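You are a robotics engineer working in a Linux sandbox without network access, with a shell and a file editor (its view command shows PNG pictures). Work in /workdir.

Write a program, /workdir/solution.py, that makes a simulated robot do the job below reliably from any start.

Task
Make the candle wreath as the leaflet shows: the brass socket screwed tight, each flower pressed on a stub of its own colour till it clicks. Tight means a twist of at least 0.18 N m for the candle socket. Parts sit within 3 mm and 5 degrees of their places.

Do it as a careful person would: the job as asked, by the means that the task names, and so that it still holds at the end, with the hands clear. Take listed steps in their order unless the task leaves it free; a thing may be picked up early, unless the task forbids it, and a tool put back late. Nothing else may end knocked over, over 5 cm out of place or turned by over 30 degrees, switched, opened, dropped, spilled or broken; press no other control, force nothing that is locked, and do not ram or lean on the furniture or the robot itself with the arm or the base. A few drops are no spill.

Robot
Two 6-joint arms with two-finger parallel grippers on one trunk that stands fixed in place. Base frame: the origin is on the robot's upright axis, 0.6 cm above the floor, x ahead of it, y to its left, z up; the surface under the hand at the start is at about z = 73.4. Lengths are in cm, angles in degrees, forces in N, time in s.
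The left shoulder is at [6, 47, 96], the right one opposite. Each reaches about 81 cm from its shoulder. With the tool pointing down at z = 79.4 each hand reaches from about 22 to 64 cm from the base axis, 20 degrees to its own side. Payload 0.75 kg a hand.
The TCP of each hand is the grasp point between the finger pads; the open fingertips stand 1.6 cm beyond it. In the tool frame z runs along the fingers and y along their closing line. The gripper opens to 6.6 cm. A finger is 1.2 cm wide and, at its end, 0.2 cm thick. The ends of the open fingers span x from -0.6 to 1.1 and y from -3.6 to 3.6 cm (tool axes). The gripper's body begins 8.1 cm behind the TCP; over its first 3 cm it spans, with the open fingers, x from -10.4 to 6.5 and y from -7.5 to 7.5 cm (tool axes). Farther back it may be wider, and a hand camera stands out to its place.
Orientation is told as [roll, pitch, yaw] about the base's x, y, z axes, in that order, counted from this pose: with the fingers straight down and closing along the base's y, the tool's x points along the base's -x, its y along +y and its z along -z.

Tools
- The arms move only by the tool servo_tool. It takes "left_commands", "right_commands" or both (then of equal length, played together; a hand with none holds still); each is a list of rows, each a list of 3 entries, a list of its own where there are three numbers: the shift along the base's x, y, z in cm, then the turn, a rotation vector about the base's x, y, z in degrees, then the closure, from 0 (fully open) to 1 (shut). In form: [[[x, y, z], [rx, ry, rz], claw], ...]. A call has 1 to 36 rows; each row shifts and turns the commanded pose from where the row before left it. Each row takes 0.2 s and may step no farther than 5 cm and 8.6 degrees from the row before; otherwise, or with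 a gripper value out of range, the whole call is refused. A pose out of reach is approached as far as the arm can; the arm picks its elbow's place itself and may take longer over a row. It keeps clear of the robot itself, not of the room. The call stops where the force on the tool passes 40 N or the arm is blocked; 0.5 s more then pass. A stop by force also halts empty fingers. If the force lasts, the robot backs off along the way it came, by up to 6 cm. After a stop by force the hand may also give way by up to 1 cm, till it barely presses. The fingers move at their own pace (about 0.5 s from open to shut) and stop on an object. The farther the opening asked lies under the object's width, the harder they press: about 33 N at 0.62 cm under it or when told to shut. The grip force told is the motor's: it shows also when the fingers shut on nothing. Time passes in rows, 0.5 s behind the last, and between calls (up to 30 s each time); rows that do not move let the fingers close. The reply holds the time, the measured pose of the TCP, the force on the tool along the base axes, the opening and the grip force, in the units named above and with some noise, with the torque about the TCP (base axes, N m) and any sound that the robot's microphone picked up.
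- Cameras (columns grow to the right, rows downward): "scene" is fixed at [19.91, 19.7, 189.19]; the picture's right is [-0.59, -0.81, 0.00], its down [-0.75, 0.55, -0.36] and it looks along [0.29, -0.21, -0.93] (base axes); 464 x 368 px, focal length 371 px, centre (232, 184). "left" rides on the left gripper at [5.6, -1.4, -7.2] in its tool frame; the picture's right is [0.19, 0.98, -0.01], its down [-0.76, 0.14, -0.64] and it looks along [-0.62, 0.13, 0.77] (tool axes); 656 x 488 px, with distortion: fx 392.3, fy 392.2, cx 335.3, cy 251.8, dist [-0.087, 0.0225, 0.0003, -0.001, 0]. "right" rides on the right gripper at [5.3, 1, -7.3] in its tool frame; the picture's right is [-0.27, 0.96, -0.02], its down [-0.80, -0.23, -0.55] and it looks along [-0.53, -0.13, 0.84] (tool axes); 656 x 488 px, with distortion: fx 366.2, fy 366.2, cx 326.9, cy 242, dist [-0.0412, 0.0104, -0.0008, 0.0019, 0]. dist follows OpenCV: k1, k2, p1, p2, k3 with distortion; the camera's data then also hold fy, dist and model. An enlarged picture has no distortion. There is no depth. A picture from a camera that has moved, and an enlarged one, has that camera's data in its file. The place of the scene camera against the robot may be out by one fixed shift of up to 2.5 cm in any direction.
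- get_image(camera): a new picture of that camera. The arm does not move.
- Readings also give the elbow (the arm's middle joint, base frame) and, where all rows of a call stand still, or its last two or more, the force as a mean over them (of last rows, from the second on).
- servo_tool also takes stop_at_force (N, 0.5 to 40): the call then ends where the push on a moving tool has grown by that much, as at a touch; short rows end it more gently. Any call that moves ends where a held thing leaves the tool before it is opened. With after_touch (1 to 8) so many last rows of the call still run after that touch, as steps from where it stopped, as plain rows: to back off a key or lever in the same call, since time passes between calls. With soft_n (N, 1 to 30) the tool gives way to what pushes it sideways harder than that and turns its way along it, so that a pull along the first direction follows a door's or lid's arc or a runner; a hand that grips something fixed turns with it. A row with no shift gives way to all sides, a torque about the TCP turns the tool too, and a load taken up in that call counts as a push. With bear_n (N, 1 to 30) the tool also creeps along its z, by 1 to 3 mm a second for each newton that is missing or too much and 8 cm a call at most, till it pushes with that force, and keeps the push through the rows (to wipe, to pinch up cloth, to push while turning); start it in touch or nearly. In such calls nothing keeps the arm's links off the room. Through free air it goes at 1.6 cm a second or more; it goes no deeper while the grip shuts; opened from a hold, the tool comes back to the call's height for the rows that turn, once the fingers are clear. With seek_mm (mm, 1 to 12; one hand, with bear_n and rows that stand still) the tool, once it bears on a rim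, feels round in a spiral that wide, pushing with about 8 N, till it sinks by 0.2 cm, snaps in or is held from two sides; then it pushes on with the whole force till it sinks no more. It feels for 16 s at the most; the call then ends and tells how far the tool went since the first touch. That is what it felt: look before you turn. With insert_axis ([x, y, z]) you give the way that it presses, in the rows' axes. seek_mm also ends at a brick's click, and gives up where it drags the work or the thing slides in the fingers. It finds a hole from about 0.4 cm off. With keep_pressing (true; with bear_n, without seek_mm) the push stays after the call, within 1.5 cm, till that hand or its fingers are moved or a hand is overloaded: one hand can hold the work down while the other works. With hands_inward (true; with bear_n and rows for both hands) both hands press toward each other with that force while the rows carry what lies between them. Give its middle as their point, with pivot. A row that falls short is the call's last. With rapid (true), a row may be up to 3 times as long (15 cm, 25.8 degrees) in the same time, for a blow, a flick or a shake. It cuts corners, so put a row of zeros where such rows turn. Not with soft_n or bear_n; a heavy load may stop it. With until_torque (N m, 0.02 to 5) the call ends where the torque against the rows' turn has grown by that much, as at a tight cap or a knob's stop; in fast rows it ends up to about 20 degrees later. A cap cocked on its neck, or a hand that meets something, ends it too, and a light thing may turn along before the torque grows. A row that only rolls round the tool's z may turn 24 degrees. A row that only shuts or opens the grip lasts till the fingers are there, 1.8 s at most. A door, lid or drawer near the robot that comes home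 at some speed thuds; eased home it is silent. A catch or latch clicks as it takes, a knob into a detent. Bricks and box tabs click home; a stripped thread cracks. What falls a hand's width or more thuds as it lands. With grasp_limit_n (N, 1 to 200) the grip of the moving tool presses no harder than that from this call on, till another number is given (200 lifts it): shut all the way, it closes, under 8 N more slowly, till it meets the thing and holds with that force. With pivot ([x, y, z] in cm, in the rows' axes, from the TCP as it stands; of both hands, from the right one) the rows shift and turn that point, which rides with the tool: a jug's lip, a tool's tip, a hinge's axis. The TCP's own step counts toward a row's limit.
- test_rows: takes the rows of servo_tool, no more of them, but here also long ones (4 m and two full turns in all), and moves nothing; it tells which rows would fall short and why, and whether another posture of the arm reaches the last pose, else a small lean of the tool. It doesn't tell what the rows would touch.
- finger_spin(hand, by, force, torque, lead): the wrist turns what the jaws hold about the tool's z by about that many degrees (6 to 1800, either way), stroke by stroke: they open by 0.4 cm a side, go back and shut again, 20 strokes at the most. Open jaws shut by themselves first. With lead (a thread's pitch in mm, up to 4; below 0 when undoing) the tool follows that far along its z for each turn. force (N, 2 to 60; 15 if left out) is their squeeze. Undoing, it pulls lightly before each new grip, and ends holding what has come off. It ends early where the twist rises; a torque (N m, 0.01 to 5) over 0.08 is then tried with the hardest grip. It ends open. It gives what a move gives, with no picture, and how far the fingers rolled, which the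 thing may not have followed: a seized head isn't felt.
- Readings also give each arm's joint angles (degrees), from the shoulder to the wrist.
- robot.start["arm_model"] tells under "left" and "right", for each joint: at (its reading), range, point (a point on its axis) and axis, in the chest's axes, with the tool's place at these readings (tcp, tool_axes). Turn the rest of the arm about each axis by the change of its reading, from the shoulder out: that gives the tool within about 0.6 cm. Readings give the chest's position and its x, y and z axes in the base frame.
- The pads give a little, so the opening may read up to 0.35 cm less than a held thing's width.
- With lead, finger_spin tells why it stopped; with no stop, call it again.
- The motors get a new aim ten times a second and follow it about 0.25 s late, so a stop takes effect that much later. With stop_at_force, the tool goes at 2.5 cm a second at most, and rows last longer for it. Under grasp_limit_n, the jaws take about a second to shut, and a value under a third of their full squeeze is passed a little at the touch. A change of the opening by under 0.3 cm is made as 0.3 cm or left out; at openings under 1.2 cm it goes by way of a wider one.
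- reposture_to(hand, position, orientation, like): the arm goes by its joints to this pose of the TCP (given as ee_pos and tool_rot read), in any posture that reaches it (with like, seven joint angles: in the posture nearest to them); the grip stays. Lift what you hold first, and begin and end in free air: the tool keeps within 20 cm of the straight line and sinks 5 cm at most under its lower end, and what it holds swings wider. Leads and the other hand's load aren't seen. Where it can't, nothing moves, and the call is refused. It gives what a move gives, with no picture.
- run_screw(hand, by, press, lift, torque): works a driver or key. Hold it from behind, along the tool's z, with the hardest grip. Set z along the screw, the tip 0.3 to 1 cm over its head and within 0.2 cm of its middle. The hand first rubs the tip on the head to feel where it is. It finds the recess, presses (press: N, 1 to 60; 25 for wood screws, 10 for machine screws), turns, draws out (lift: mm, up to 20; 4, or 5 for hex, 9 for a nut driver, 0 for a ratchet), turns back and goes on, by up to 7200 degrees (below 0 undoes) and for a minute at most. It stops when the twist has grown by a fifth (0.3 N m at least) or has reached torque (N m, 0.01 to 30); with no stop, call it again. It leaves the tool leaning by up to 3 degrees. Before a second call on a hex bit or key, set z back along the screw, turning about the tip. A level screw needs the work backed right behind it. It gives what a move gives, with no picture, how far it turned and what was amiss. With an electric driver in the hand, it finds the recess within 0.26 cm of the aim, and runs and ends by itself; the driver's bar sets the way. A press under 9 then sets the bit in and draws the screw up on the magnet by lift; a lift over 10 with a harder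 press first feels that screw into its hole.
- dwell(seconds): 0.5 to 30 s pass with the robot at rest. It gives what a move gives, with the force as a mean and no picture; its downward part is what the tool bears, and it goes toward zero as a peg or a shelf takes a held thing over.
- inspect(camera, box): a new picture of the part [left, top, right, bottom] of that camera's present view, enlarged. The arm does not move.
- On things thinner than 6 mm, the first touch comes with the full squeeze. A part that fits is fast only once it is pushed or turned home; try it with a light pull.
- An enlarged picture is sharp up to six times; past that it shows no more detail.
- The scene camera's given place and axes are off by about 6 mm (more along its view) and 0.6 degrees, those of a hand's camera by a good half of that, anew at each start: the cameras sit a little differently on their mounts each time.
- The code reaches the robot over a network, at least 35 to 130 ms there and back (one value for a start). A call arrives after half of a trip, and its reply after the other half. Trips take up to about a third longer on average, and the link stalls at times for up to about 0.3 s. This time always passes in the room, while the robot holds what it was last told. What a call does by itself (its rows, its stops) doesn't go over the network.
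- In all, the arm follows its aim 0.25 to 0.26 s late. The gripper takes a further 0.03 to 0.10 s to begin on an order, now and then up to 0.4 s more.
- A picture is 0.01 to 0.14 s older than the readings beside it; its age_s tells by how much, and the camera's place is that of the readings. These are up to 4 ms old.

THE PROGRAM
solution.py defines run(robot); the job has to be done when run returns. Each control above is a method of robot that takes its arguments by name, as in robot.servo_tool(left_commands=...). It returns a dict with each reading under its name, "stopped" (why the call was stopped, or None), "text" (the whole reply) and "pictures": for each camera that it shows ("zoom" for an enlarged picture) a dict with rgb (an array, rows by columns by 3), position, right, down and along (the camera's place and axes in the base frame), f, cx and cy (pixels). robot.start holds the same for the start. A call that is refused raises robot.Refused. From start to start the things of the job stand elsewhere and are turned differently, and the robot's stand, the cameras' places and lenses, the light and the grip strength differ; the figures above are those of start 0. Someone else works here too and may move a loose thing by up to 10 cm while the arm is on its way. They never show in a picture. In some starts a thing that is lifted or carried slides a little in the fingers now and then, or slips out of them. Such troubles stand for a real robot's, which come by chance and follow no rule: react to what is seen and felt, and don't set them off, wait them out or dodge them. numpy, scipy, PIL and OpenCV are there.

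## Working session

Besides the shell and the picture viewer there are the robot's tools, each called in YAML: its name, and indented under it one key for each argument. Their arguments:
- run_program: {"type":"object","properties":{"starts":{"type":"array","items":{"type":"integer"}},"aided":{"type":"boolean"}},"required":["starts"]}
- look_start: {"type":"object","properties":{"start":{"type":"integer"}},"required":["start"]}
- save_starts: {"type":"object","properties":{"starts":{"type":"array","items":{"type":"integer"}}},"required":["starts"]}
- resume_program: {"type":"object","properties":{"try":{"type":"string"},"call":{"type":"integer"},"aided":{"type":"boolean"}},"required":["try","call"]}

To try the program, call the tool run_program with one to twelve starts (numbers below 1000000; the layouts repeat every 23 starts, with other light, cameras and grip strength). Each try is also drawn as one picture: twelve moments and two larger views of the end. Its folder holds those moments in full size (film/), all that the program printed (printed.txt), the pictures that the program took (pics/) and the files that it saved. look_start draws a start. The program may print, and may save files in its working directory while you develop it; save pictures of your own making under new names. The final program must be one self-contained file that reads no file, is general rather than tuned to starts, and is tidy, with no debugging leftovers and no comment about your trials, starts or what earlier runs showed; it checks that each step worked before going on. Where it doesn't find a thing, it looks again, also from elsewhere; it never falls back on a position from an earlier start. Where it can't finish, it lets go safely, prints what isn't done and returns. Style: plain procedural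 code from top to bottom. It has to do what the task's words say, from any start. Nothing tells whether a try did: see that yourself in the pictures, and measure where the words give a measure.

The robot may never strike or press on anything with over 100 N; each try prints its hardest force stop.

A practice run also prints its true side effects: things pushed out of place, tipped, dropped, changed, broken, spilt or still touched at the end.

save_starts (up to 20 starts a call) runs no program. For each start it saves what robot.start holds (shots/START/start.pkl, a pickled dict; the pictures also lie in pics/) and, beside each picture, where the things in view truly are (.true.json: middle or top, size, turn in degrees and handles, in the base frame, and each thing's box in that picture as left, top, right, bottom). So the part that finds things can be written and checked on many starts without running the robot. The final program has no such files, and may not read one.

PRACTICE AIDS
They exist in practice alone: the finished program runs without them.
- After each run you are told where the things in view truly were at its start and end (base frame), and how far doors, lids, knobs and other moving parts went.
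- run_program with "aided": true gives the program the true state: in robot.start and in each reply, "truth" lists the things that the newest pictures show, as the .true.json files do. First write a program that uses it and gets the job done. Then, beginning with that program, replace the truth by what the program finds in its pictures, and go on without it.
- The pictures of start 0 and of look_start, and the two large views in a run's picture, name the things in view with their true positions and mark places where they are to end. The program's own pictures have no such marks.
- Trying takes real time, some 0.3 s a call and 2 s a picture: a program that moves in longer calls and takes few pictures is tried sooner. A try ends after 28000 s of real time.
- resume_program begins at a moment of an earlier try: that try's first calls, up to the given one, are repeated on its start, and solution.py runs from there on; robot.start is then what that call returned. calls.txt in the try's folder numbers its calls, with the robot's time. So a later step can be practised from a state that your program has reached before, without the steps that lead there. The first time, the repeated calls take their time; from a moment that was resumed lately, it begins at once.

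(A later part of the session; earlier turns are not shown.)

```bash
cd /workdir && ls && grep -n "stopped" runs/046_start121/trace.txt | grep -v "None" | head -40
```

```text
build.py
ed.py
ent.py
exp
lib.py
lint.py
pic.py
pics
runs
shots
show.py
sock.py
solution.py
src
src_v1
start0
tmp
tools.py
tv.sh
147:      #211 stopped in row 10 (left hand): the force on the tool passed its limit at 52 N (the readings are from after the stop); the commanded pose is now the measured one
```

```bash
cd /workdir && cat runs/046_start121/printed.txt | head -80; ls runs/046_start121
```

```text
ri52 so123 ar39 ar52 ar91 ar63 pi48 pi36 pi32 pi72 ye32 ye50 ye33 ye35 bo50 ca55 ch37
2797s cpu 226 mem 361
calls.txt
film
film.png
log.pkl
pics
printed.txt
s0.pkl
s1.pkl
s10.pkl
s11.pkl
s12.pkl
s13.pkl
s14.pkl
s15.pkl
s16.pkl
s17.pkl
s2.pkl
s3.pkl
s4.pkl
s5.pkl
s6.pkl
s7.pkl
s8.pkl
s9.pkl
solution.py
trace.txt
views.pkl
```

```bash
cd /workdir && sed -n 120,175p runs/046_start121/trace.txt | cut -c1-260; sed -n 205,216p runs/046_start121/calls.txt | cut -c1-400
```

```text
      push 11 z81.16 [-0.02 -0.03 -0.03] [-0.1 -0.2  0.7] [ 1.1 -1.2 14.9] q5 121 tw 0.08
  #172 open_hand left
      jaws 4.05 tw before 0.03
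    base #177 [0.76 0.75 0.65 0.68 0.66 0.67 0.72 0.74 0.71 0.68 0.72 0.71 0.74 0.71 0.76 0.68 0.76 0.75 0.76 0.75] [-0.03 -0.04 -0.02] [array([ 0.  ,  0.  , -0.09]), array([-0.01, -0.01,  0.  ])]
    fit[24] socket [ 0.01  0.01 -0.08  0.1  -0.06  0.  ] [0.7  0.52] at [-0.02  0.02  0.41] tilt 0.1 w []
      jaws 2.96 tw before 0.01
      push 11 z81.07 [0.03 0.05 0.03] [-0. -0.  0.] [ 1.2 -1.5 12.9] q5 -148 tw 0.01
      push 11 z81.04 [-0.04  0.01 -0.03] [0.1 0.1 0.6] [-1.6  1.  13.6] q5 -58 tw 0.07
      push 11 z81.00 [ 0.01  0.02 -0.04] [0.1 0.1 0.4] [ 3.6 -3.2 13.8] q5 33 tw 0.05
      push 11 z80.97 [ 0.05 -0.   -0.03] [ 0.  -0.   0.6] [ 2.  -1.4 11.7] q5 121 tw 0.03
  #185 open_hand left
      jaws 3.98 tw before 0.03
    base #190 [0.77 0.75 0.65 0.69 0.67 0.67 0.72 0.75 0.7  0.69 0.72 0.71 0.74 0.72 0.77 0.69 0.77 0.75 0.77 0.76] [-0.07 -0.06 -0.  ] [array([ 0.01,  0.02, -0.05]), array([-0.01, -0.02,  0.01])]
    fit[26] socket [ 0.01 -0.   -0.09 -0.08 -0.16  0.  ] [0.69 0.54] at [-0.01  0.02  0.32] tilt 0.3 w []
      jaws 2.99 tw before 0.02
      push 11 z80.88 [0.04 0.02 0.  ] [-0.1 -0.1  0.1] [-2.4  2.9 14.4] q5 -148 tw 0.05
      push 11 z80.84 [-0.12 -0.15 -0.04] [0.1 0.7 0.6] [-5.4  5.6 13.7] q5 -58 tw 0.05
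      push 11 z80.80 [-0.09  0.1  -0.05] [1.  0.8 0.7] [-1.7  1.9 15.3] q5 32 tw 0.09
      push 11 z80.75 [ 0.15  0.09 -0.05] [ 0.7 -0.2  0.7] [ 4.2 -4.1 14.4] q5 121 tw 0.04
  #198 open_hand left
      jaws 3.98 tw before 0.03
    base #203 [0.77 0.75 0.66 0.69 0.69 0.68 0.75 0.75 0.75 0.69 0.75 0.72 0.76 0.72 0.77 0.69 0.77 0.75 0.77 0.75] [-0.04 -0.17 -0.07] [array([ 0.04,  0.  , -0.07]), array([-0.02, -0.01,  0.01])]
    fit[28] socket [ 0.03  0.01 -0.11  0.15  0.35 -0.  ] [0.66 0.58] at [0.02 0.03 0.22] tilt 0.1 w []
      jaws 2.92 tw before -0.03
      push 11 z80.97 [-0.01  0.03  0.03] [ 0. -0.  0.] [ 0.5 -0.6 13.9] q5 -150 tw -0.05
      push 11 z80.93 [ 0.02  0.04 -0.04] [-0.   0.2  0.2] [ 0.8 -0.7 13.9] q5 -59 tw 0.02
      push 11 z80.91 [ 0.04  0.02 -0.02] [0.3 0.3 0.2] [ 1.9 -2.5 11.9] q5 32 tw 0.07
      #211 stopped in row 10 (left hand): the force on the tool passed its limit at 52 N (the readings are from after the stop); the commanded pose is now the measured one
      push 11 z80.99 [-0.21 -0.19  0.08] [ 0.4  0.2 24.9] [-3.6  3.6  3.5] q5 97 tw -0.21
      push 8 z80.89 [ 0.06  0.01 -0.1 ] [0.2 0.1 2. ] [ 0.9 -2.5 15.8] q5 97 tw 0.12
      push 7 z80.88 [ 0.01 -0.01 -0.  ] [0.  0.2 3.9] [-1.3 -0.3 15.7] q5 97 tw 0.33
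      push 7 z80.88 [-0.01 -0.02  0.  ] [0.  0.2 4.1] [-1.7 -1.  15.4] q5 99 tw 0.43
      push 7 z80.88 [ 0.01 -0.   -0.  ] [0.  0.2 4. ] [-0.8 -1.5 16.3] q5 99 tw 0.43
  #215 open_hand left
      jaws 4.01 tw before 0.37
    base #220 [0.67 0.73 0.57 0.67 0.67 0.65 0.62 0.71 0.61 0.64 0.61 0.68 0.64 0.7  0.66 0.65 0.67 0.73 0.67 0.73] [ 0.08  0.1  -0.13] [array([ 0.05, -0.03, -0.05]), array([-0.01,  0.  , -0.  ])]
    fit[30] socket [ 0.03 -0.06 -0.01  0.38 -0.35 -0.  ] [0.65 0.64] at [ 0.05 -0.02  0.21] tilt 0.4 w []
  #221 check socket
    base #223 [0.82 0.78 0.82 0.78] [ 0.    0.01 -0.01] [array([ 0.04, -0.03,  0.  ]), array([-0.02,  0.  , -0.01])]
    fit[32] socket [-0.04 -0.02 -0.01 -0.29  0.4   0.  ] [0.69 0.78] at [ 0.02 -0.04  0.19] tilt 0.2 w []
    fit[34] ring [-0.01  0.03  0.01 -0.   -0.    0.  ] [0.9 0.8] at [0.05 0.04 0.03] tilt 0.3 w []
  #240 survey
RESULT socket [ 0.05 -0.02  0.18]
CHECKPOINT s2 240 t 423.7
STEP arc
  #240 grasp arc left wide 5.5
    fit[34] arc [-0.04 -0.08  0.04 -0.17  0.31 -0.  ] [0.91] at [19.88 12.03 -1.43] tilt 0.3 w []
      move  z81.77 [ 0.02 -0.22  0.08] [-0.  -0.4 -0.2] [ 1.1 -0.8  3.1]
    fit[35] arc [-0.01 -0.    0.01 -0.04  0.17 -0.02] [0.9 0.9] at [19.87 12.03 -1.41] tilt 0.5 w []
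      move  z79.47 [-0.16  0.02 -0.3 ] [ 0.2  0.3 -0.1] [-13.5   4.9   2.3]
      move  z78.64 [ 0.   -0.05 -0.03] [ 0.   0.1 -0.2] [-14.3   4.7   1. ]
      move  z78.09 [ 0.01 -0.04  0.08] [ 0.1 -0.  -0.1] [-6.4  2.3  2.9]
      jaws 3.43 tw before -0.09
    q [-17.  64.  40. -21.  65.  63.] lean 23 w 3.43 True
      move  z81.18 [-0.03 -0.   -0.44] [ 0.1  0.3 -0.2] [ 1.8 -0.5 -4.9]
    fit[36] arc [-0.04  0.05 -0.07  0.57 -0.12  0.8 ] [0.86] at [19.83 12.04  1.23] tilt 1.0 w [3.43]
205 389.0 s servo_tool
206 390.2 s servo_tool
207 391.4 s servo_tool
208 393.6 s servo_tool
209 397.2 s servo_tool
210 400.4 s servo_tool
211 402.9 s servo_tool
212 404.4 s servo_tool
213 405.6 s servo_tool
214 407.0 s servo_tool
215 408.2 s servo_tool
216 409.0 s servo_tool
```

```bash
cd /workdir && cat src/80_fitting.py
```

```text
# ---------------------------------------------------------------- fitting parts on the base
# A step names a kind of part, its seat on the base, the height over that seat at which the two first meet
# ("entry"), the height from which the part comes ("lift") and where the base stands for it ("berth").

TIGHT, WRIST_FRICTION = 0.18, 0.1


def misfit(job, part, seat):
    """How far a part is off its seat sideways and upward, and by what angle."""
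    off = inverse(job["base"]["pose"] @ seat) @ part["pose"] @ part["likes"]
    off = off[np.trace(off, axis1=1, axis2=2).argmax()]
    angle = angle_between(off[:3, 2], Z) if len(part["likes"]) > 2 else length(turn_vector(off))
    return length(off[:2, 3]), off[2, 3], angle


def entered(job, part, step):
    aside, height, angle = misfit(job, part, step["seat"])
    return aside < 0.3 and height < step["entry"] - 0.3 and angle < 10


def watch_step(job, step, height=0.0):
    """Both hands' views of a step's seat and of its part at a height over it."""
    model = job["kit"][step["kind"]]
    middle = middle_of(model, job["base"]["pose"] @ step["seat"])
    return watch(job, middle + Z * (height / 2 - 1), max(8, model["radius"] + 1 + height / 2))


def enter(job, arm, step, seat):
    """Bring the load into its seat. Where it catches, draw back and aim a little away from that place."""
    part, entry, caught = arm["load"], step["entry"], np.zeros(3)
    for attempt in range(8):
        if attempt or step["lift"] > entry + 3:
            move(job, arm, tool_for(arm, job["base"]["pose"] @ seat, entry + 1.3))
            measure_load(job, arm, watch_step(job, step, entry))
        pose = shift(-0.04 * unit(caught)) @ job["base"]["pose"] @ seat
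        if gap(job, arm_hulls(arm, reach(arm, tool_for(arm, pose)), arm["width"]), obstacles(job, None, [part])) < -0.3:
            raise Trouble("the %s sits too deep in the fingers" % part["kind"])
        pushes = []
        for height in (1.3, 0.8, 0.5, 0.3, 0.2, 0.15, 0.15)[attempt > 0:]:
            move(job, arm, tool_for(arm, pose, entry + height))
            pushes.append(arm["force"][2])
            if height < 0.4 and (length((place(part["pose"]) - place(pose))[:2]) < 0.07 or pushes[-1] > pushes[1] + 2.5):
                break
        lower(job, arm, pose, entry + 0.15, entry - 0.45, 0.3)
        measure_load(job, arm, watch_step(job, step, entry))
        if entered(job, part, step):
            return
        caught += unit((place(part["pose"]) - place(job["base"]["pose"] @ seat)) * [1, 1, 0])
        move(job, arm, shift(Z * 1.8) @ arm["tool"], learn=0)
    move(job, arm, tool_for(arm, job["base"]["pose"] @ seat, step["lift"]))
    raise Trouble("the %s does not go in" % part["kind"])


def press_home(job, arm, step, seat):
    """Press the load down ever harder: a flower till it clicks, anything else till it is seen to be home."""
    part, pose = arm["load"], job["base"]["pose"] @ seat
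    lower(job, arm, pose, height_over(part, pose), 0, 0.4)
    for force in range(4, 30, 4):
        if "snap" in job["heard"] or height_over(part, pose) < -0.6:
            return
        push(job, arm, tool_for(arm, pose, height_over(part, pose)), moved(arm["tool"], PAD), force)
        if "flower" not in part["kind"]:
            measure_load(job, arm, watch_step(job, step))
            if misfit(job, part, step["seat"])[1] < 0.15:
                return


def turn_socket(job, arm, angle, force, **options):
    """Turn the socket clockwise while pressing it down, which keeps the base from turning along."""
    pose = arm["load"]["pose"]
    goal = turn(-Z * angle, place(pose)) @ turn_onto(pose[:3, 2], Z, place(pose)) @ arm["tool"]
    return push(job, arm, goal, place(pose), force, **options)


def tighten(job, arm):
    """Turn on in small steps till the twist is high, stays low or the fingers slide down. Returns the twists read."""
    twists, roll, top = np.zeros(1), arm["q"][5], arm["tool"][2, 3]
    while len(twists) < (18 if twists.max() > TIGHT else 9) and np.sum(twists > 2 * TIGHT) < 2 and arm["tool"][2, 3] > top - 0.5:
        roll += 2 * (twists[-1] < 2 * TIGHT)
        turn_socket(job, arm, roll - arm["q"][5], 8 - 6 * (top - arm["tool"][2, 3]))
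        twists = np.append(twists, arm["twist"])
    return list(twists)


def measure_seated(job, step, views):
    """Measure how a step's part sits on the base with the hands off it. Tells whether it is there."""
    part = step["part"]
    guess(job, part, views, place(part["pose"]), [0 * Z], np.outer(np.arange(-0.5, step["entry"], 0.1), Z))
    there = refit(job, part, views, [0.3] * 3 + [3] * 3).max() > SHOWN
    aside, height, angle = misfit(job, part, step["seat"])
    if there and aside < 0.7 and height < step["entry"] and angle < 15:
        part["seat"] = inverse(job["base"]["pose"]) @ part["pose"]
        return True
    return False


def over_socket(job, arm, foot, roll):
    """Set the open fingers round the socket, with the wrist on its axis and at this roll."""
    q = reach(arm, shift(foot + Z * (2.4 * job["size"] + PAD[2])) @ FINGERS_DOWN)
    glide(job, arm, [np.r_[q[:5], roll]], rest=1)


def screw_down(job, arm, step):
    """Turn the socket stroke by stroke till it is down on the ring and the twist passes the mark and the wrist's friction."""
    part, base, twists = arm["load"], job["base"], []
    for _ in range(14):
        free = not twists and turn_socket(job, arm, 0, 11)
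        while free and arm["q"][5] < 105:
            free = turn_socket(job, arm, min(91, 122 - arm["q"][5]), 11, until_torque=0.15)
        if not free or arm["twist"] > TIGHT:
            felt = tighten(job, arm)
            twists = sorted(twists + felt) if max(felt) > TIGHT else []
        base["pose"] = shift((place(part["pose"]) - place(base["pose"])) * [1, 1, 0]) @ base["pose"]
        open_hand(job, arm, 3.2 * job["size"] + 0.9)
        over_socket(job, arm, place(base["pose"]) + Z * part["seat"][2, 3], arm["q"][5])
        if not measure_seated(job, step, watch(job, place(base["pose"]), BASE_RADIUS, True)):
            raise Trouble("the socket is not seen on its stud")
        if twists and np.mean(twists[-3:]) > TIGHT + WRIST_FRICTION and misfit(job, part, step["seat"])[1] < 0.15:
            step["tight"] = True
            return
        centre = place(base["pose"]) + Z * part["seat"][2, 3]
        for roll in (arm["q"][5], *[arm["q"][5] % 30 - 150] * 2):
            over_socket(job, arm, centre, roll)
        work_jaws(job, arm, 0)
        arm["load"], arm["grip"] = part, inverse(arm["tool"]) @ shift(centre)
        part["pose"] = shift(centre)


def check(job, step):
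    """Look whether a step's part sits right, and tell what is amiss. The socket may have shifted the ring."""
    part, views = step["part"], watch_step(job, step)
    if not measure_seated(job, step, views):
        return "is not on its seat"
    aside, height, angle = misfit(job, part, step["seat"])
    if "flower" in step["kind"]:
        if "snap" not in job["heard"]:
            return "has not clicked"
    elif np.hypot(aside, height) > 0.28 or angle > 4.5:
        return "sits askew"
    if step["kind"] == "socket":
        if "tight" not in step:
            return "is not tight"
        ring = fitted_ring(job)
        refit(job, ring, views, [0.1, 0.1, 0.02, 0, 0, 0], reach=0.3)
        ring["seat"] = shift(moved(inverse(job["base"]["pose"]), place(ring["pose"])) * [1, 1, 0])
    part["finished"] = True
    return None


def fitted_ring(job):
    return next(part for part in fitted_parts(job) if part["kind"] == "ring")


def second_look(job, step):
    """Check a step from two new sides. Tells whether it is done after all; a part that is off its seat is loose again."""
    part = step["part"]
    for arm in job["arms"]:
        take_post(job, arm, moved(part["pose"], part["solid"]["skin"][::10]), part)
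    amiss = check(job, step)
    if amiss == "is not on its seat":
        del step["part"], part["seat"]
        raise Trouble("the %s has come off" % step["kind"])
    return amiss is None


def seat_costs(job, kind):
    """What each grip costs at the seat.

    The socket is screwed along the wrist's axis, a flower needs a firm hold that leaves its stem in view,
    and the bow goes in best from above.
    """
    grips = job["kit"][kind]["grips"]
    if kind == "socket":
        return np.where((length(grips[:, :2, 3]) < 0.05) & (grips[:, 2, 2] < -0.999), 0, np.inf)
    if "flower" in kind:
        return np.where(grips[:, 2, 0] < -0.35, 0, 8) + np.where(job["kit"][kind]["poor"] < MAKESHIFT, 0, np.inf)
    return np.where(grips[:, 2, 2] < -0.75, 0, 8 * (kind == "bow"))


def fit_part(job, step):
    """Bring a step's part to its seat, or take it anew where it is, and make it fast."""
    kind, part, planned = step["kind"], step.get("part"), job["base"]["pose"]
    extra = seat_costs(job, kind)
    if kind == "chimney":
        step["seat"][:2, 3] = fitted_ring(job)["seat"][:2, 3]
    if part:
        carries = cheapest_chain(job, dict(part, lift=0), [], [(part["pose"], 0, 0)], extra, [part])[1]
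        if not carries:
            raise Trouble("no hand gets at the %s" % kind)
        carry = dict(carries[0], goal=part["pose"])
        if not grasp(job, part, carry):
            raise Trouble("the %s has shifted" % kind)
    else:
        parts = [each for each in loose_parts(job) if each["kind"] == kind]
        if not parts:
            raise Trouble("no %s is in sight" % kind)
        carry = fetch(job, parts, [(planned @ step["seat"], step["lift"], 0)], extra)
    arm, seat = carry["arm"], inverse(planned) @ carry["goal"]
    part, goal = arm["load"], job["base"]["pose"] @ seat
    if "seat" not in part:
        bring_over(job, arm, goal, step["lift"])
    home = tool_for(arm, goal)
    hover = reach(arm, home @ shift(-Z * HOVER))
    arm["booked"] = [reach(arm, home), hover, raised(arm, hover)]
    if kind == "socket":
        arm["booked"] = [np.r_[q[:5], roll] for q in arm["booked"] for roll in range(-180, 180, 30)]
    take_post(job, other(job, arm), moved(shift(Z * step["entry"]) @ goal, part["solid"]["skin"][::10]), part)
    arm["booked"] = []
    if "seat" not in part:
        job["heard"] = ""
        measure_load(job, arm, watch_step(job, step, step["lift"]))
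        enter(job, arm, step, seat)
        step["part"] = part
        part.update(seat=seat, lift=step["lift"])
    if kind == "socket":
        screw_down(job, arm, step)
    else:
        press_home(job, arm, step, seat)
    if arm["load"]:
        open_hand(job, arm, carry["loose"])
    withdraw(job, arm)
    amiss = check(job, step)
    if amiss:
        raise Trouble("the %s %s" % (kind, amiss))
    if kind == "socket":
        look_over(job)
```

```bash
cd /workdir && cat tv.sh; cat runs/046_start118/printed.txt; ./tv.sh 046_start118 bow | cut -c1-200 | head -120
```

```text
#!/bin/bash
# tv.sh RUN STEP [all]: trace of one step
awk -v a="CHECKPOINT s$2 " -v b="CHECKPOINT s$(($2+1)) " 'index($0,b)==1{f=0} index($0,a)==1{f=1} f' /workdir/runs/$1/trace.txt | grep -v "stops so far" | if [ -z "$3" ]; then grep -v "^      move"; else cat; fi | tr -s ' ' | sed 's/\[ /[/g; s/ \]/]/g; s/\([[ -]\)0\.\([0-9]\)/\1.\2/g; s/array(//g; s/[),]//g; s/ w \[\]//'
ri48 so141 ar38 ar72 ar37 ar74 pi38 pi32 pi46 pi45 ye46 ye44 ye31 ye34 bo200 ca52 ch37
2967s cpu 287 mem 351
```

```bash
cd /workdir && ./tv.sh 046_start118 14 | cut -c1-170 | head -130
```

```text
CHECKPOINT s14 791 t 1158.2
STEP bow
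 #791 grasp base left wide 5.2
 fit[183] base [-.01 .02 .08 .1 .33 -.13] [.91] at [0. 0. 0.] tilt .3
 fit[184] base [-0. -.02 .04 -.01 .19 .1] [.9 .87] at [0. 0. 0.] tilt .5
 jaws 3.18 tw before .0
 q [-52. 33. 96. 16. 42. -59.] lean 14 w 3.18 True
 #803 open_hand left
 jaws 5.19 tw before .54
 base #807 [.7 .7] [-.1 .34 1.4] [[.01 -.01 .01]]
 #807 draw_nearer bow
 fit[185] bow [-.04 -.01 .12 -.04 -.24 -.14] [.72] at [3.68 20.91 -.83] tilt 89.8
 #829 survey bow
 #829 draw_nearer bow
 fit[186] bow [-.05 -.04 .14 -.24 -.52 -.14] [.77] at [3.02 21.19 -.82] tilt 89.4
 #851 survey bow
 #851 draw_nearer bow
 fit[187] bow [-.05 -.02 .15 -.09 -.6 -.08] [.78] at [2.55 21.12 -.82] tilt 89.4
 #873 survey bow
 #873 draw_nearer bow
 fit[188] bow [-.07 -0. .15 -.13 -.41 -.07] [.77] at [1.38 19.76 -.81] tilt 89.6
 #895 survey bow
 #895 draw_nearer bow
 fit[189] bow [-.05 0. .15 -.02 -.29 .01] [.77] at [1.2 20.15 -.8] tilt 89.7
 #917 survey bow
 #917 draw_nearer bow
 fit[190] bow [-0. -.01 .15 -.11 -.24 -.09] [.77] at [-4.15 20.67 -.8] tilt 89.7
 #939 survey bow
 #939 grasp bow left wide 6.6
 fit[191] bow [.07 -.05 .15 .21 .19 -.61] [.73] at [-8.26 23.36 -.77] tilt 90.3
 fit[192] bow [.01 0. -.01 .19 .17 .01] [.73 .73] at [-8.25 23.36 -.77] tilt 90.5
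 jaws 5.86 tw before -.02
 q [-24. 62. 46. -0. 101. -0.] lean 30 w 5.86 True
 fit[193] bow [-.02 .02 -.06 1.71 .39 .31] [.69] at [-8.09 23.2 2.28] tilt 90.2 w [5.86]
 fit[194] bow [0. 0. 0. .05 -.01 .02] [.69] at [-8.09 23.19 2.28] tilt 90.2 w [5.86]
 #949 put_down left
 #949 bring_over left
 q [-48. 61. 54. -59. 85. 118.] lean 60 w 5.86 None
 fit[194] bow [-0. -.04 -0. -1.79 -.37 -.25] [.59] at [-26.42 -10.44 .31] tilt .7 w [5.86]
 fit[195] bow [-0. -.01 .01 -.52 -.03 -.17] [.59] at [-26.43 -10.45 .3] tilt .8 w [5.86]
 #955 open_hand left
 jaws 6.6 tw before .21
 #958 grasp bow left wide 5.0
 fit[195] bow [-.06 -.2 -.04 -.04 .41 -.65] [.79] at [-26.23 -10.83 -2.59] tilt .4
 fit[196] bow [-.02 .03 .04 .05 -.11 -.17] [.79 .77] at [-26.24 -10.8 -2.55] tilt .3
 jaws 1.2 tw before .02
 q [-67. 56. 51. -0. 72. -6.] lean 0 w 1.20 True
 fit[197] bow [-.04 0. -.03 -.34 .24 .05] [.59] at [-26.21 -10.67 .02] tilt .7 w [1.2]
 fit[198] bow [0. -0. -0. -0. .02 -0.] [.59] at [-26.21 -10.67 .02] tilt .7 w [1.2]
 #968 bring_over left
 q [-48. 48. 54. -1. 77. 42.] lean 1 w 1.20 None
 #969 take_post right bow
 q [67. 23. 96. -32. 36. 40.] lean 34 w 6.60 None
 base #972 [.73 .72 .73 .72] [.11 -.01 -.16] [[.03 .02 -.11] [.06 .02 -.07]]
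 fit[198] bow [.06 .04 .09 .6 -.81 .24] [.63 .55] at [-11.05 .06 3.49] tilt 1.3 w [1.2]
 fit[200] bow [-0. -0. -0. .01 -.01 .02] [.63 .55] at [-11.05 .06 3.49] tilt 1.3 w [1.2]
 #972 enter left bow
 base #981 [.61 .7 .61 .7] [-.02 .02 .22] [[-0.  .04 -.12] [.06 .01 -.07]]
 fit[200] bow [.01 -.04 .01 -.15 .27 -.34] [.65 .59] at [-11.15 .08 .75] tilt .4 w [1.2]
 fit[202] bow [-0. 0. 0. -0. -0. 0.] [.65 .59] at [-11.15 .08 .75] tilt .4 w [1.2]
 #981 press_home left bow
 push 4 z81.31 [.03 -.02 -.09] [.1 -0. 0.] [-6.4 7. 5.3] q5 41 tw .02
 base #986 [.61 .67 .61 .67] [-.01 0. .19] [[-.01 .01 -.11] [.05 -.01 -.08]]
 fit[202] bow [-.03 -.01 -.02 .12 .21 -.18] [.65 .59] at [-11.1 .01 .27] tilt .3 w [1.2]
 fit[204] bow [-0. 0. -0. -.01 0. -0.] [.65 .59] at [-11.1 .01 .27] tilt .3 w [1.2]
 #986 open_hand left
 jaws 2.42 tw before .02
 #989 check bow
 base #991 [.73 .74 .73 .74] [.02 -.06 -.38] [[.02 -.01 -.08] [.06 .04 -.05]]
 fit[204] bow [-.01 -.02 .1 .28 .59 .18] [.83 .65] at [-11.13 -.02 .34] tilt .7
RESULT bow [.03 .1 .68]
```

```bash
cd /workdir && cat src/70_handling.py
```

```text
# ---------------------------------------------------------------- picking up and putting down

SQUEEZE, GENTLY, DRAG = {"chimney": 14}, 7, 6.0


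def measure_load(job, arm, views):
    """Measure how the load sits in the fingers. A flower is squashed along their closing line."""
    part, pad = arm["load"], arm["tool"] @ shift(PAD)
    if "flower" in part["kind"]:
        across = arm["grip"][1, :3]
        squash = np.eye(4)
        squash[:3, :3] -= np.outer(across, across) * np.clip((3.86 - arm["width"] / job["size"]) / 4.46, 0, 0.3)
        part["solid"] = posed(job["kit"][part["kind"]]["solid"], squash)
    axes = [pad[:3, 1]] + [Z] * (part["kind"] == "arc")
    guess(job, part, views, place(pad), [axis * angle for axis in axes for angle in range(-32, 33, 8)],
          patch(1.2, 0.15)[:, [0, 2, 1]] @ pad[:3, :3].T)
    for reach in (0.6, 0.2):
        scores = refit(job, part, views, [0.3, 0.1, 0.3, 3, 6, 3], pad, reach)
    if scores.max() < SHOWN:
        raise Trouble("the %s is not seen in the fingers" % part["kind"])
    arm["grip"] = inverse(arm["tool"]) @ part["pose"]


def look_at_load(job, arm):
    measure_load(job, arm, [look(job, arm, middle_of(arm["load"]), arm["load"]["radius"] + 1.2)])


def measure_resting(job, part, views, about):
    """Measure where a part lies. On the base, by a peg or across the board's edge its height and tilt are open."""
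    skin = moved(part["pose"], part["solid"]["skin"])
    levels = np.array([ground(job, skin, inset) for inset in (-0.6, 0.6)])
    fittings = cKDTree(moved(job["board"]["pose"], job["board"]["solid"]["skin"]))
    uneven = np.ptp(levels) > 0 or levels.max() > job["board"]["pose"][2, 3] + 0.5 or fittings.query(skin)[0].min() < 0.6
    alike_all_round = len(part["likes"]) > 2 and abs(part["pose"][2, 2]) > 0.9
    guess(job, part, views, about, [Z * angle for angle in ((0,) if alike_all_round else (-8, 0, 8))], patch(1.5, 0.15))
    spread = [0.5, 0.5, 0.4, 4, 4, 4] if uneven and part is not job["base"] else [0.5, 0.5, 0.08, 0.3, 0.3, 4]
    if refit(job, part, views, spread, shift(about), 0.6)[-1] < SHOWN:
        raise Trouble("the %s is not where it was" % part["kind"])


def far_apart(one, two):
    off = untwist(inverse(one) @ two)
    return length(off[:3]) > 0.9 or length(off[3:]) > 7


def come_down(job, arm, part, goal):
    """Bring the open fingers to a pose by a part. They line up before they pass its top."""
    under = moved(part["pose"], part["solid"]["skin"])[:, 2].max() + 0.5 - moved(goal, FINGERTIP)[2]
    above = shift(Z * min(under, arm["tool"][2, 3] - goal[2, 3])) @ goal
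    if under > 0 and abs(moved(inverse(goal), place(arm["tool"]))[1]) > 0.5 and in_range(reach(arm, above)):
        move(job, arm, above)
    move(job, arm, goal)
    if arm["tool"][2, 3] > goal[2, 3] + 1.5:
        raise Trouble("the fingers do not get round the %s" % part["kind"])


def grasp(job, part, carry):
    """Look at a part from above and from nearby, and shut the fingers on it unless it lies too far off the plan."""
    arm, grip, planned = carry["arm"], carry["grip"], part["pose"] @ carry["grip"]
    job["trying"] = [planned]
    park(job, other(job, arm))
    set_jaws(arm, carry["wide"])
    overlook(job, arm, reach(arm, planned @ shift(-Z * HOVER)), moved(planned, PAD))
    views = []
    for back in (HOVER, 1.5):
        pad = moved(part["pose"] @ grip, PAD)
        views.append(look(job, arm, (pad + middle_of(part)) / 2, part["radius"] + 2))
        measure_resting(job, part, views, pad)
        part["pose"] = way_up(part, views[0])
        reached = in_range(reach(arm, part["pose"] @ grip @ np.array([shift(-Z * back), np.eye(4)])), 3).all()
        if far_apart(planned, part["pose"] @ grip) or not reached:
            return False
        come_down(job, arm, part, part["pose"] @ grip @ shift(-Z * back))
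    for back in (0.6, 0):
        come_down(job, arm, part, part["pose"] @ grip @ shift(-Z * back))
    if length(moved(arm["tool"], PAD) - moved(part["pose"] @ grip, PAD)) > 0.7:
        raise Trouble("the fingers do not get round the %s" % part["kind"])
    work_jaws(job, arm, 0, GENTLY if carry["makeshift"] else SQUEEZE.get(part["kind"], 200))
    if not 0.55 * carry["width"] < arm["width"] < carry["width"] + 0.6:
        raise Trouble("the fingers have missed the %s" % part["kind"])
    arm["load"], arm["grip"] = part, inverse(arm["tool"]) @ part["pose"]
    arm["grip"][1, 3] -= moved(arm["grip"] @ grip, PAD)[1]
    return True


def pick_up(job, part, carry):
    arm = carry["arm"]
    if not grasp(job, part, carry):
        return False
    move(job, arm, shift(Z * part.pop("lift", LIFT)) @ arm["tool"])
    look_at_load(job, arm)
    return True


def open_hand(job, arm, opening):
    """Stop pressing, without turning the wrist back, and open the fingers as far as they have room."""
    part, arm["load"] = arm["load"], None
    if part:
        part["solid"] = job["kit"][part["kind"]]["solid"]
    glide(job, arm, [np.r_[arm["q"][:5], arm["aim"][5] + arm["zero"][5]]], learn=0)
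    work_jaws(job, arm, opening)
    if arm["width"] < opening - 0.35:
        work_jaws(job, arm, arm["width"])


def withdraw(job, arm):
    path = [q for q in reach(arm, line(arm["tool"], arm["tool"] @ shift(-Z * HOVER), 0.7)) if in_range(q, 5)] or [arm["q"]]
    glide(job, arm, path + [raised(arm, path[-1])], 1.5, 1)


def tool_for(arm, pose, height=0.0):
    """The tool pose that holds the load at a height over this pose."""
    return shift(Z * height) @ pose @ inverse(arm["grip"])


def height_over(part, pose):
    return part["pose"][2, 3] - pose[2, 3]


def lower(job, arm, pose, top, bottom, step):
    """Lower the load over a pose from one height to another, or till it bears on something."""
    free = arm["force"][2]
    for height in np.arange(top - step, bottom - 0.9, -step):
        move(job, arm, tool_for(arm, pose, height), learn=0)
        left = height_over(arm["load"], pose)
        if left < bottom or left - height > 0.8 or (left - height > 0.2 and arm["force"][2] - free > 3.5):
            return


def bring_over(job, arm, pose, height):
    job["trying"] = [tool_for(arm, pose)]
    q = reach(arm, tool_for(arm, pose, height))
    if not in_range(q, 3):
        raise Trouble("the %s sits too far askew in the fingers" % arm["load"]["kind"])
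    travel(job, arm, q)


def put_down(job, arm, pose, opening):
    """Put the load down; by feel alone where the camera does not make it out."""
    bring_over(job, arm, pose, LIFT)
    try:
        look_at_load(job, arm)
        heights = (1.2, 0.6, 0.25)
    except Trouble:
        heights = (LIFT,)
    for height in heights:
        move(job, arm, tool_for(arm, pose, height))
    lower(job, arm, pose, heights[-1], 0.05, 0.25)
    open_hand(job, arm, opening)
    withdraw(job, arm)


def unload(job, arm):
    """Put the load down on a free spot, tilted as it is now unless a small turn stands it on a face."""
    part = arm["load"]
    down = part["pose"][:3, :3] @ -max((rest @ like for rest in part["rests"] for like in part["likes"]),
                                      key=lambda rest: rest[2, :3] @ part["pose"][2, :3])[2, :3]
    tree = obstacles(job, arm)
    held = np.r_[part["solid"]["skin"], moved(inverse(arm["grip"]), fingertips(OPENING)["edge"])]
    for pose in (turn_onto(down, -Z) @ part["pose"], turn_onto(arm["tool"][:3, 2], -Z) @ part["pose"]):
        pose = shift(-middle_of(part, pose) * [1, 1, 0] - Z * moved(pose, held)[:, 2].min()) @ pose
        poses = np.array([standing(spot, yaw) @ pose for spot in free_spots(job, part, BETWEEN_HANDS) for yaw in range(0, 360, 15)])
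        tools = poses.reshape(-1, 4, 4) @ inverse(arm["grip"])
        cost = strain(reach(arm, tools), tools)
        for i in np.argsort(cost)[:np.isfinite(cost).sum()]:
            if gap(job, arm_hulls(arm, reach(arm, tools[i]), OPENING), tree) > -0.1:
                return put_down(job, arm, poses[i], OPENING)
    raise Trouble("there is no place to put the %s down" % part["kind"])


def clear_hands(job):
    """Let go safely and fold both arms away."""
    for arm in sorted(job["arms"], key=lambda each: each["claw"]):
        part, arm["booked"] = arm["load"], []
        if part and part is not job["base"] and "seat" not in part:
            unload(job, arm)
        elif part or clearance(job, arm, arm["q"], obstacles(job, None)) < 2:
            gripping = arm["claw"] == 1 and arm["width"] > 0.35
            open_hand(job, arm, min(arm["width"] + 1.5 * gripping, OPENING))
            withdraw(job, arm)
        park(job, arm)
        set_jaws(arm, OPENING)


def look_over(job, unsettled=None):
    clear_hands(job)
    survey(job, scene_mosaic(job), unsettled)


def find_again(job, part):
    """Look the table over for a part that has rolled, tipped or turned. Rolling does not swap its ends."""
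    look_over(job, part)
    alike = [each for each in loose_parts(job) if each["kind"] == part["kind"]]
    if not alike:
        raise Trouble("the %s is not in sight" % part["kind"])
    found = min(alike, key=lambda each: length(middle_of(each) - middle_of(part)))
    if part["kind"] in ("ring", "socket") and found["pose"][:2, 2] @ part["pose"][:2, 2] < -0.5:
        found["pose"] = turned_over(found)
    return found


def fetch(job, parts, goals, extra=0.0, depth=0):
    """Pick up one of these parts with a grip that takes it to a goal, moving others out of the way if need be."""
    for _ in range(12):
        (_, carries), part = min(((plan(job, part, goals, extra), part) for part in parts), key=lambda each: each[0][0])
        if carries:
            if pick_up(job, part, carries[0]):
                if len(carries) == 1:
                    return carries[0]
                put_down(job, carries[0]["arm"], carries[0]["goal"], carries[0]["loose"])
                if abs(part["pose"][2, 2]) < 0.9:
                    part = find_again(job, part)
        elif not make_room(job, part, goals, extra, depth) and draw_nearer(job, part, depth):
            part = find_again(job, part)
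        parts = [part]
    raise Trouble("the %s cannot be brought into a fit grip" % part["kind"])


def set_aside(job, part, depth=0):
    if depth > 2:
        raise Trouble("the %s is hemmed in" % part["kind"])
    carry = fetch(job, [part], table_stops(job, part, ASIDE), 0.0, depth + 1)
    put_down(job, carry["arm"], carry["goal"], carry["loose"])


def room_left(job, hulls, part):
    return gap(job, hulls, cKDTree(moved(part["pose"], part["solid"]["skin"])), False)


def make_room(job, part, goals, extra, depth):
    """Set aside the neighbour that keeps the hand from a part or from its goal. Tells whether there is one."""
    others = [each for each in loose_parts(job) if each is not part]
    carries = plan(job, part, goals, extra, others)[1] if others else []
    if carries:
        ends = [(carries[0], part["pose"], "wide"), (carries[-1], carries[-1]["goal"], "loose")]
        hulls = [each for carry, pose, width in ends for back in (0, HOVER)
                 for each in arm_hulls(carry["arm"], reach(carry["arm"], pose @ carry["grip"] @ shift(-Z * back)), carry[width])]
        set_aside(job, min(others, key=lambda each: room_left(job, hulls, each)), depth)
    return bool(carries)


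def poking(arm, point, swing):
    """The most upright tool pose, swung this far round the vertical, that sets the fingertips on a point with reach to spare."""
    out = unit((point - place(arm["mount"])) * [1, 1, 0])
    leans = np.array([turn(-Y * lean) for lean in range(20, 57)])
    tools = standing(point, heading(out) + swing) @ leans @ FINGERS_DOWN @ shift(-FINGERTIP - X * 0.4)
    return tools[sum(in_range(reach(arm, shift(out * spare) @ tools)) for spare in (0, 0.5, 1, 1.5)).argmax()]


def dragged(part, spot, way, fixed):
    """The poses that a part goes through when it is dragged by a spot on it and swings round fixed things, till it jams."""
    def room(pose):
        return fixed.query(moved(pose, part["solid"]["skin"][::3]), distance_upper_bound=1)[0].min()

    poses, least = [part["pose"]], min(0.5, room(part["pose"]) - 0.05)
    for _ in range(int(DRAG / 0.4)):
        point = moved(poses[-1], spot)
        lever = (point - middle_of(part, poses[-1])) * [1, 1, 0]
        free = np.degrees(np.cross(lever, way * 0.4)) / (lever @ lever + 16)
        swung = (shift(way * 0.4) @ turn(free + Z * swing, point) @ poses[-1] for swing in sorted(range(-5, 6), key=abs))
        poses += [pose for pose in swung if room(pose) > least][:1]
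    return poses


def best_drag(job, arm, part):
    """The spot on a part, the hand's swing and the shift that bring the part best within reach, and the parts in the way.

    An arc that stands on its edge is pushed over.
    """
    def hand_at(point, swing):
        q = reach(arm, poking(arm, point, swing))
        return arm_hulls(arm, q, 0) * bool(in_range(q) and gap(job, arm_hulls(arm, q, 0), fixed) > 0.3)

    skin, board, up = moved(part["pose"], part["solid"]["skin"]), job["board"]["pose"], part["pose"][2, 2]
    spots = [moved(inverse(part["pose"]), [*middle_of(part)[:2], skin[:, 2].max()])]
    on_edge = part["kind"] == "arc" and abs(up) < 0.6
    if on_edge:
        ways = np.outer([-DRAG, DRAG], part["pose"][:3, 2] * [1, 1, 0])
        across = ways[obstacles(job, None, [part]).query(skin + ways[:, None] / 2)[0].mean(1).argmax()]
        spots = [moved(inverse(part["pose"]), [*middle_of(part)[:2], skin[:, 2].min() + 3.2] - across / 2)]
    elif part["kind"] == "arc":
        spots = [((toward(angle) - X) * STUB_CIRCLE + Z * (1.05 + 0.85 * up)) * job["size"] for angle in (-22.5, 22.5)]
    fixed = obstacles(job, None, loose_parts(job))
    if ground(job, skin, 0.5).max() < board[2, 3] - 0.5:
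        fixed = cKDTree(np.r_[fixed.data, moved(board, job["board"]["rim"])])
    handy, drags = np.array([35, -36 * SIDES[arm["hand"]], board[2, 3]]), []
    homeward = heading(handy - middle_of(part))
    for spot in spots:
        start = moved(part["pose"], spot)
        for swing in [swing for swing in sorted(range(-150, 151, 30), key=abs) if hand_at(start, swing)][:1]:
            if on_edge:
                return spot, swing, across, []
            stretch = length(start - place(arm["mount"])) / 2
            drags.append((1000 + stretch, spot, swing, toward(homeward) * DRAG / 2, []))
            for bearing in range(-80, 81, 20):
                poses = dragged(part, spot, toward(homeward + bearing), fixed)
                end = moved(poses[-1], spot)
                if len(poses) > 3 and hand_at(end, swing):
                    hulls = hand_at(start, swing) + hand_at(end, swing) + [(part["hull"], pose) for pose in poses[:2:-3]]
                    in_the_way = [each for each in loose_parts(job) if each is not part and room_left(job, hulls, each) < 0.8]
                    grip = cheapest_chain(job, dict(part, pose=poses[-1]), [], [(poses[-1], LIFT, 0)], 0.0, loose_parts(job))[0]
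                    cost = min(grip / 3, 20) + length(middle_of(part, poses[-1]) - handy) + stretch + 2 * len(in_the_way)
                    drags.append((cost, spot, swing, end - start, in_the_way))
    if not drags:
        raise Trouble("no hand gets at the %s" % part["kind"])
    return min(drags, key=lambda drag: drag[0])[1:]


def draw_nearer(job, part, depth):
    """Set the shut fingertips on a part that no grip reaches, on an arc into a hole, and drag it.

    Tells whether it did so: a part that turns out to lie otherwise than thought is left for a new plan.
    """
    arm, thought = nearest_arm(job, middle_of(part)), part["pose"]
    spot, swing, way, in_the_way = best_drag(job, arm, part)
    for each in in_the_way:
        set_aside(job, each, depth)
    park(job, other(job, arm))
    overlook(job, arm, reach(arm, poking(arm, moved(part["pose"], spot), swing) @ shift(-Z * HOVER)), middle_of(part))
    measure_resting(job, part, [look(job, arm, middle_of(part), part["radius"] + 2)], middle_of(part))
    if far_apart(thought, part["pose"]):
        return False
    set_jaws(arm, 0)
    start = moved(part["pose"], spot)
    for height in (1.2, 0.5):
        move(job, arm, poking(arm, start + Z * height, swing), 0.4)
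    tools = np.array([poking(arm, start - Z * 0.7 + way * share, swing) for share in np.linspace(0, 1, 12)])
    glide(job, arm, reach(arm, tools), learn=0, stop_at_force=30)
    withdraw(job, arm)
    return True
```

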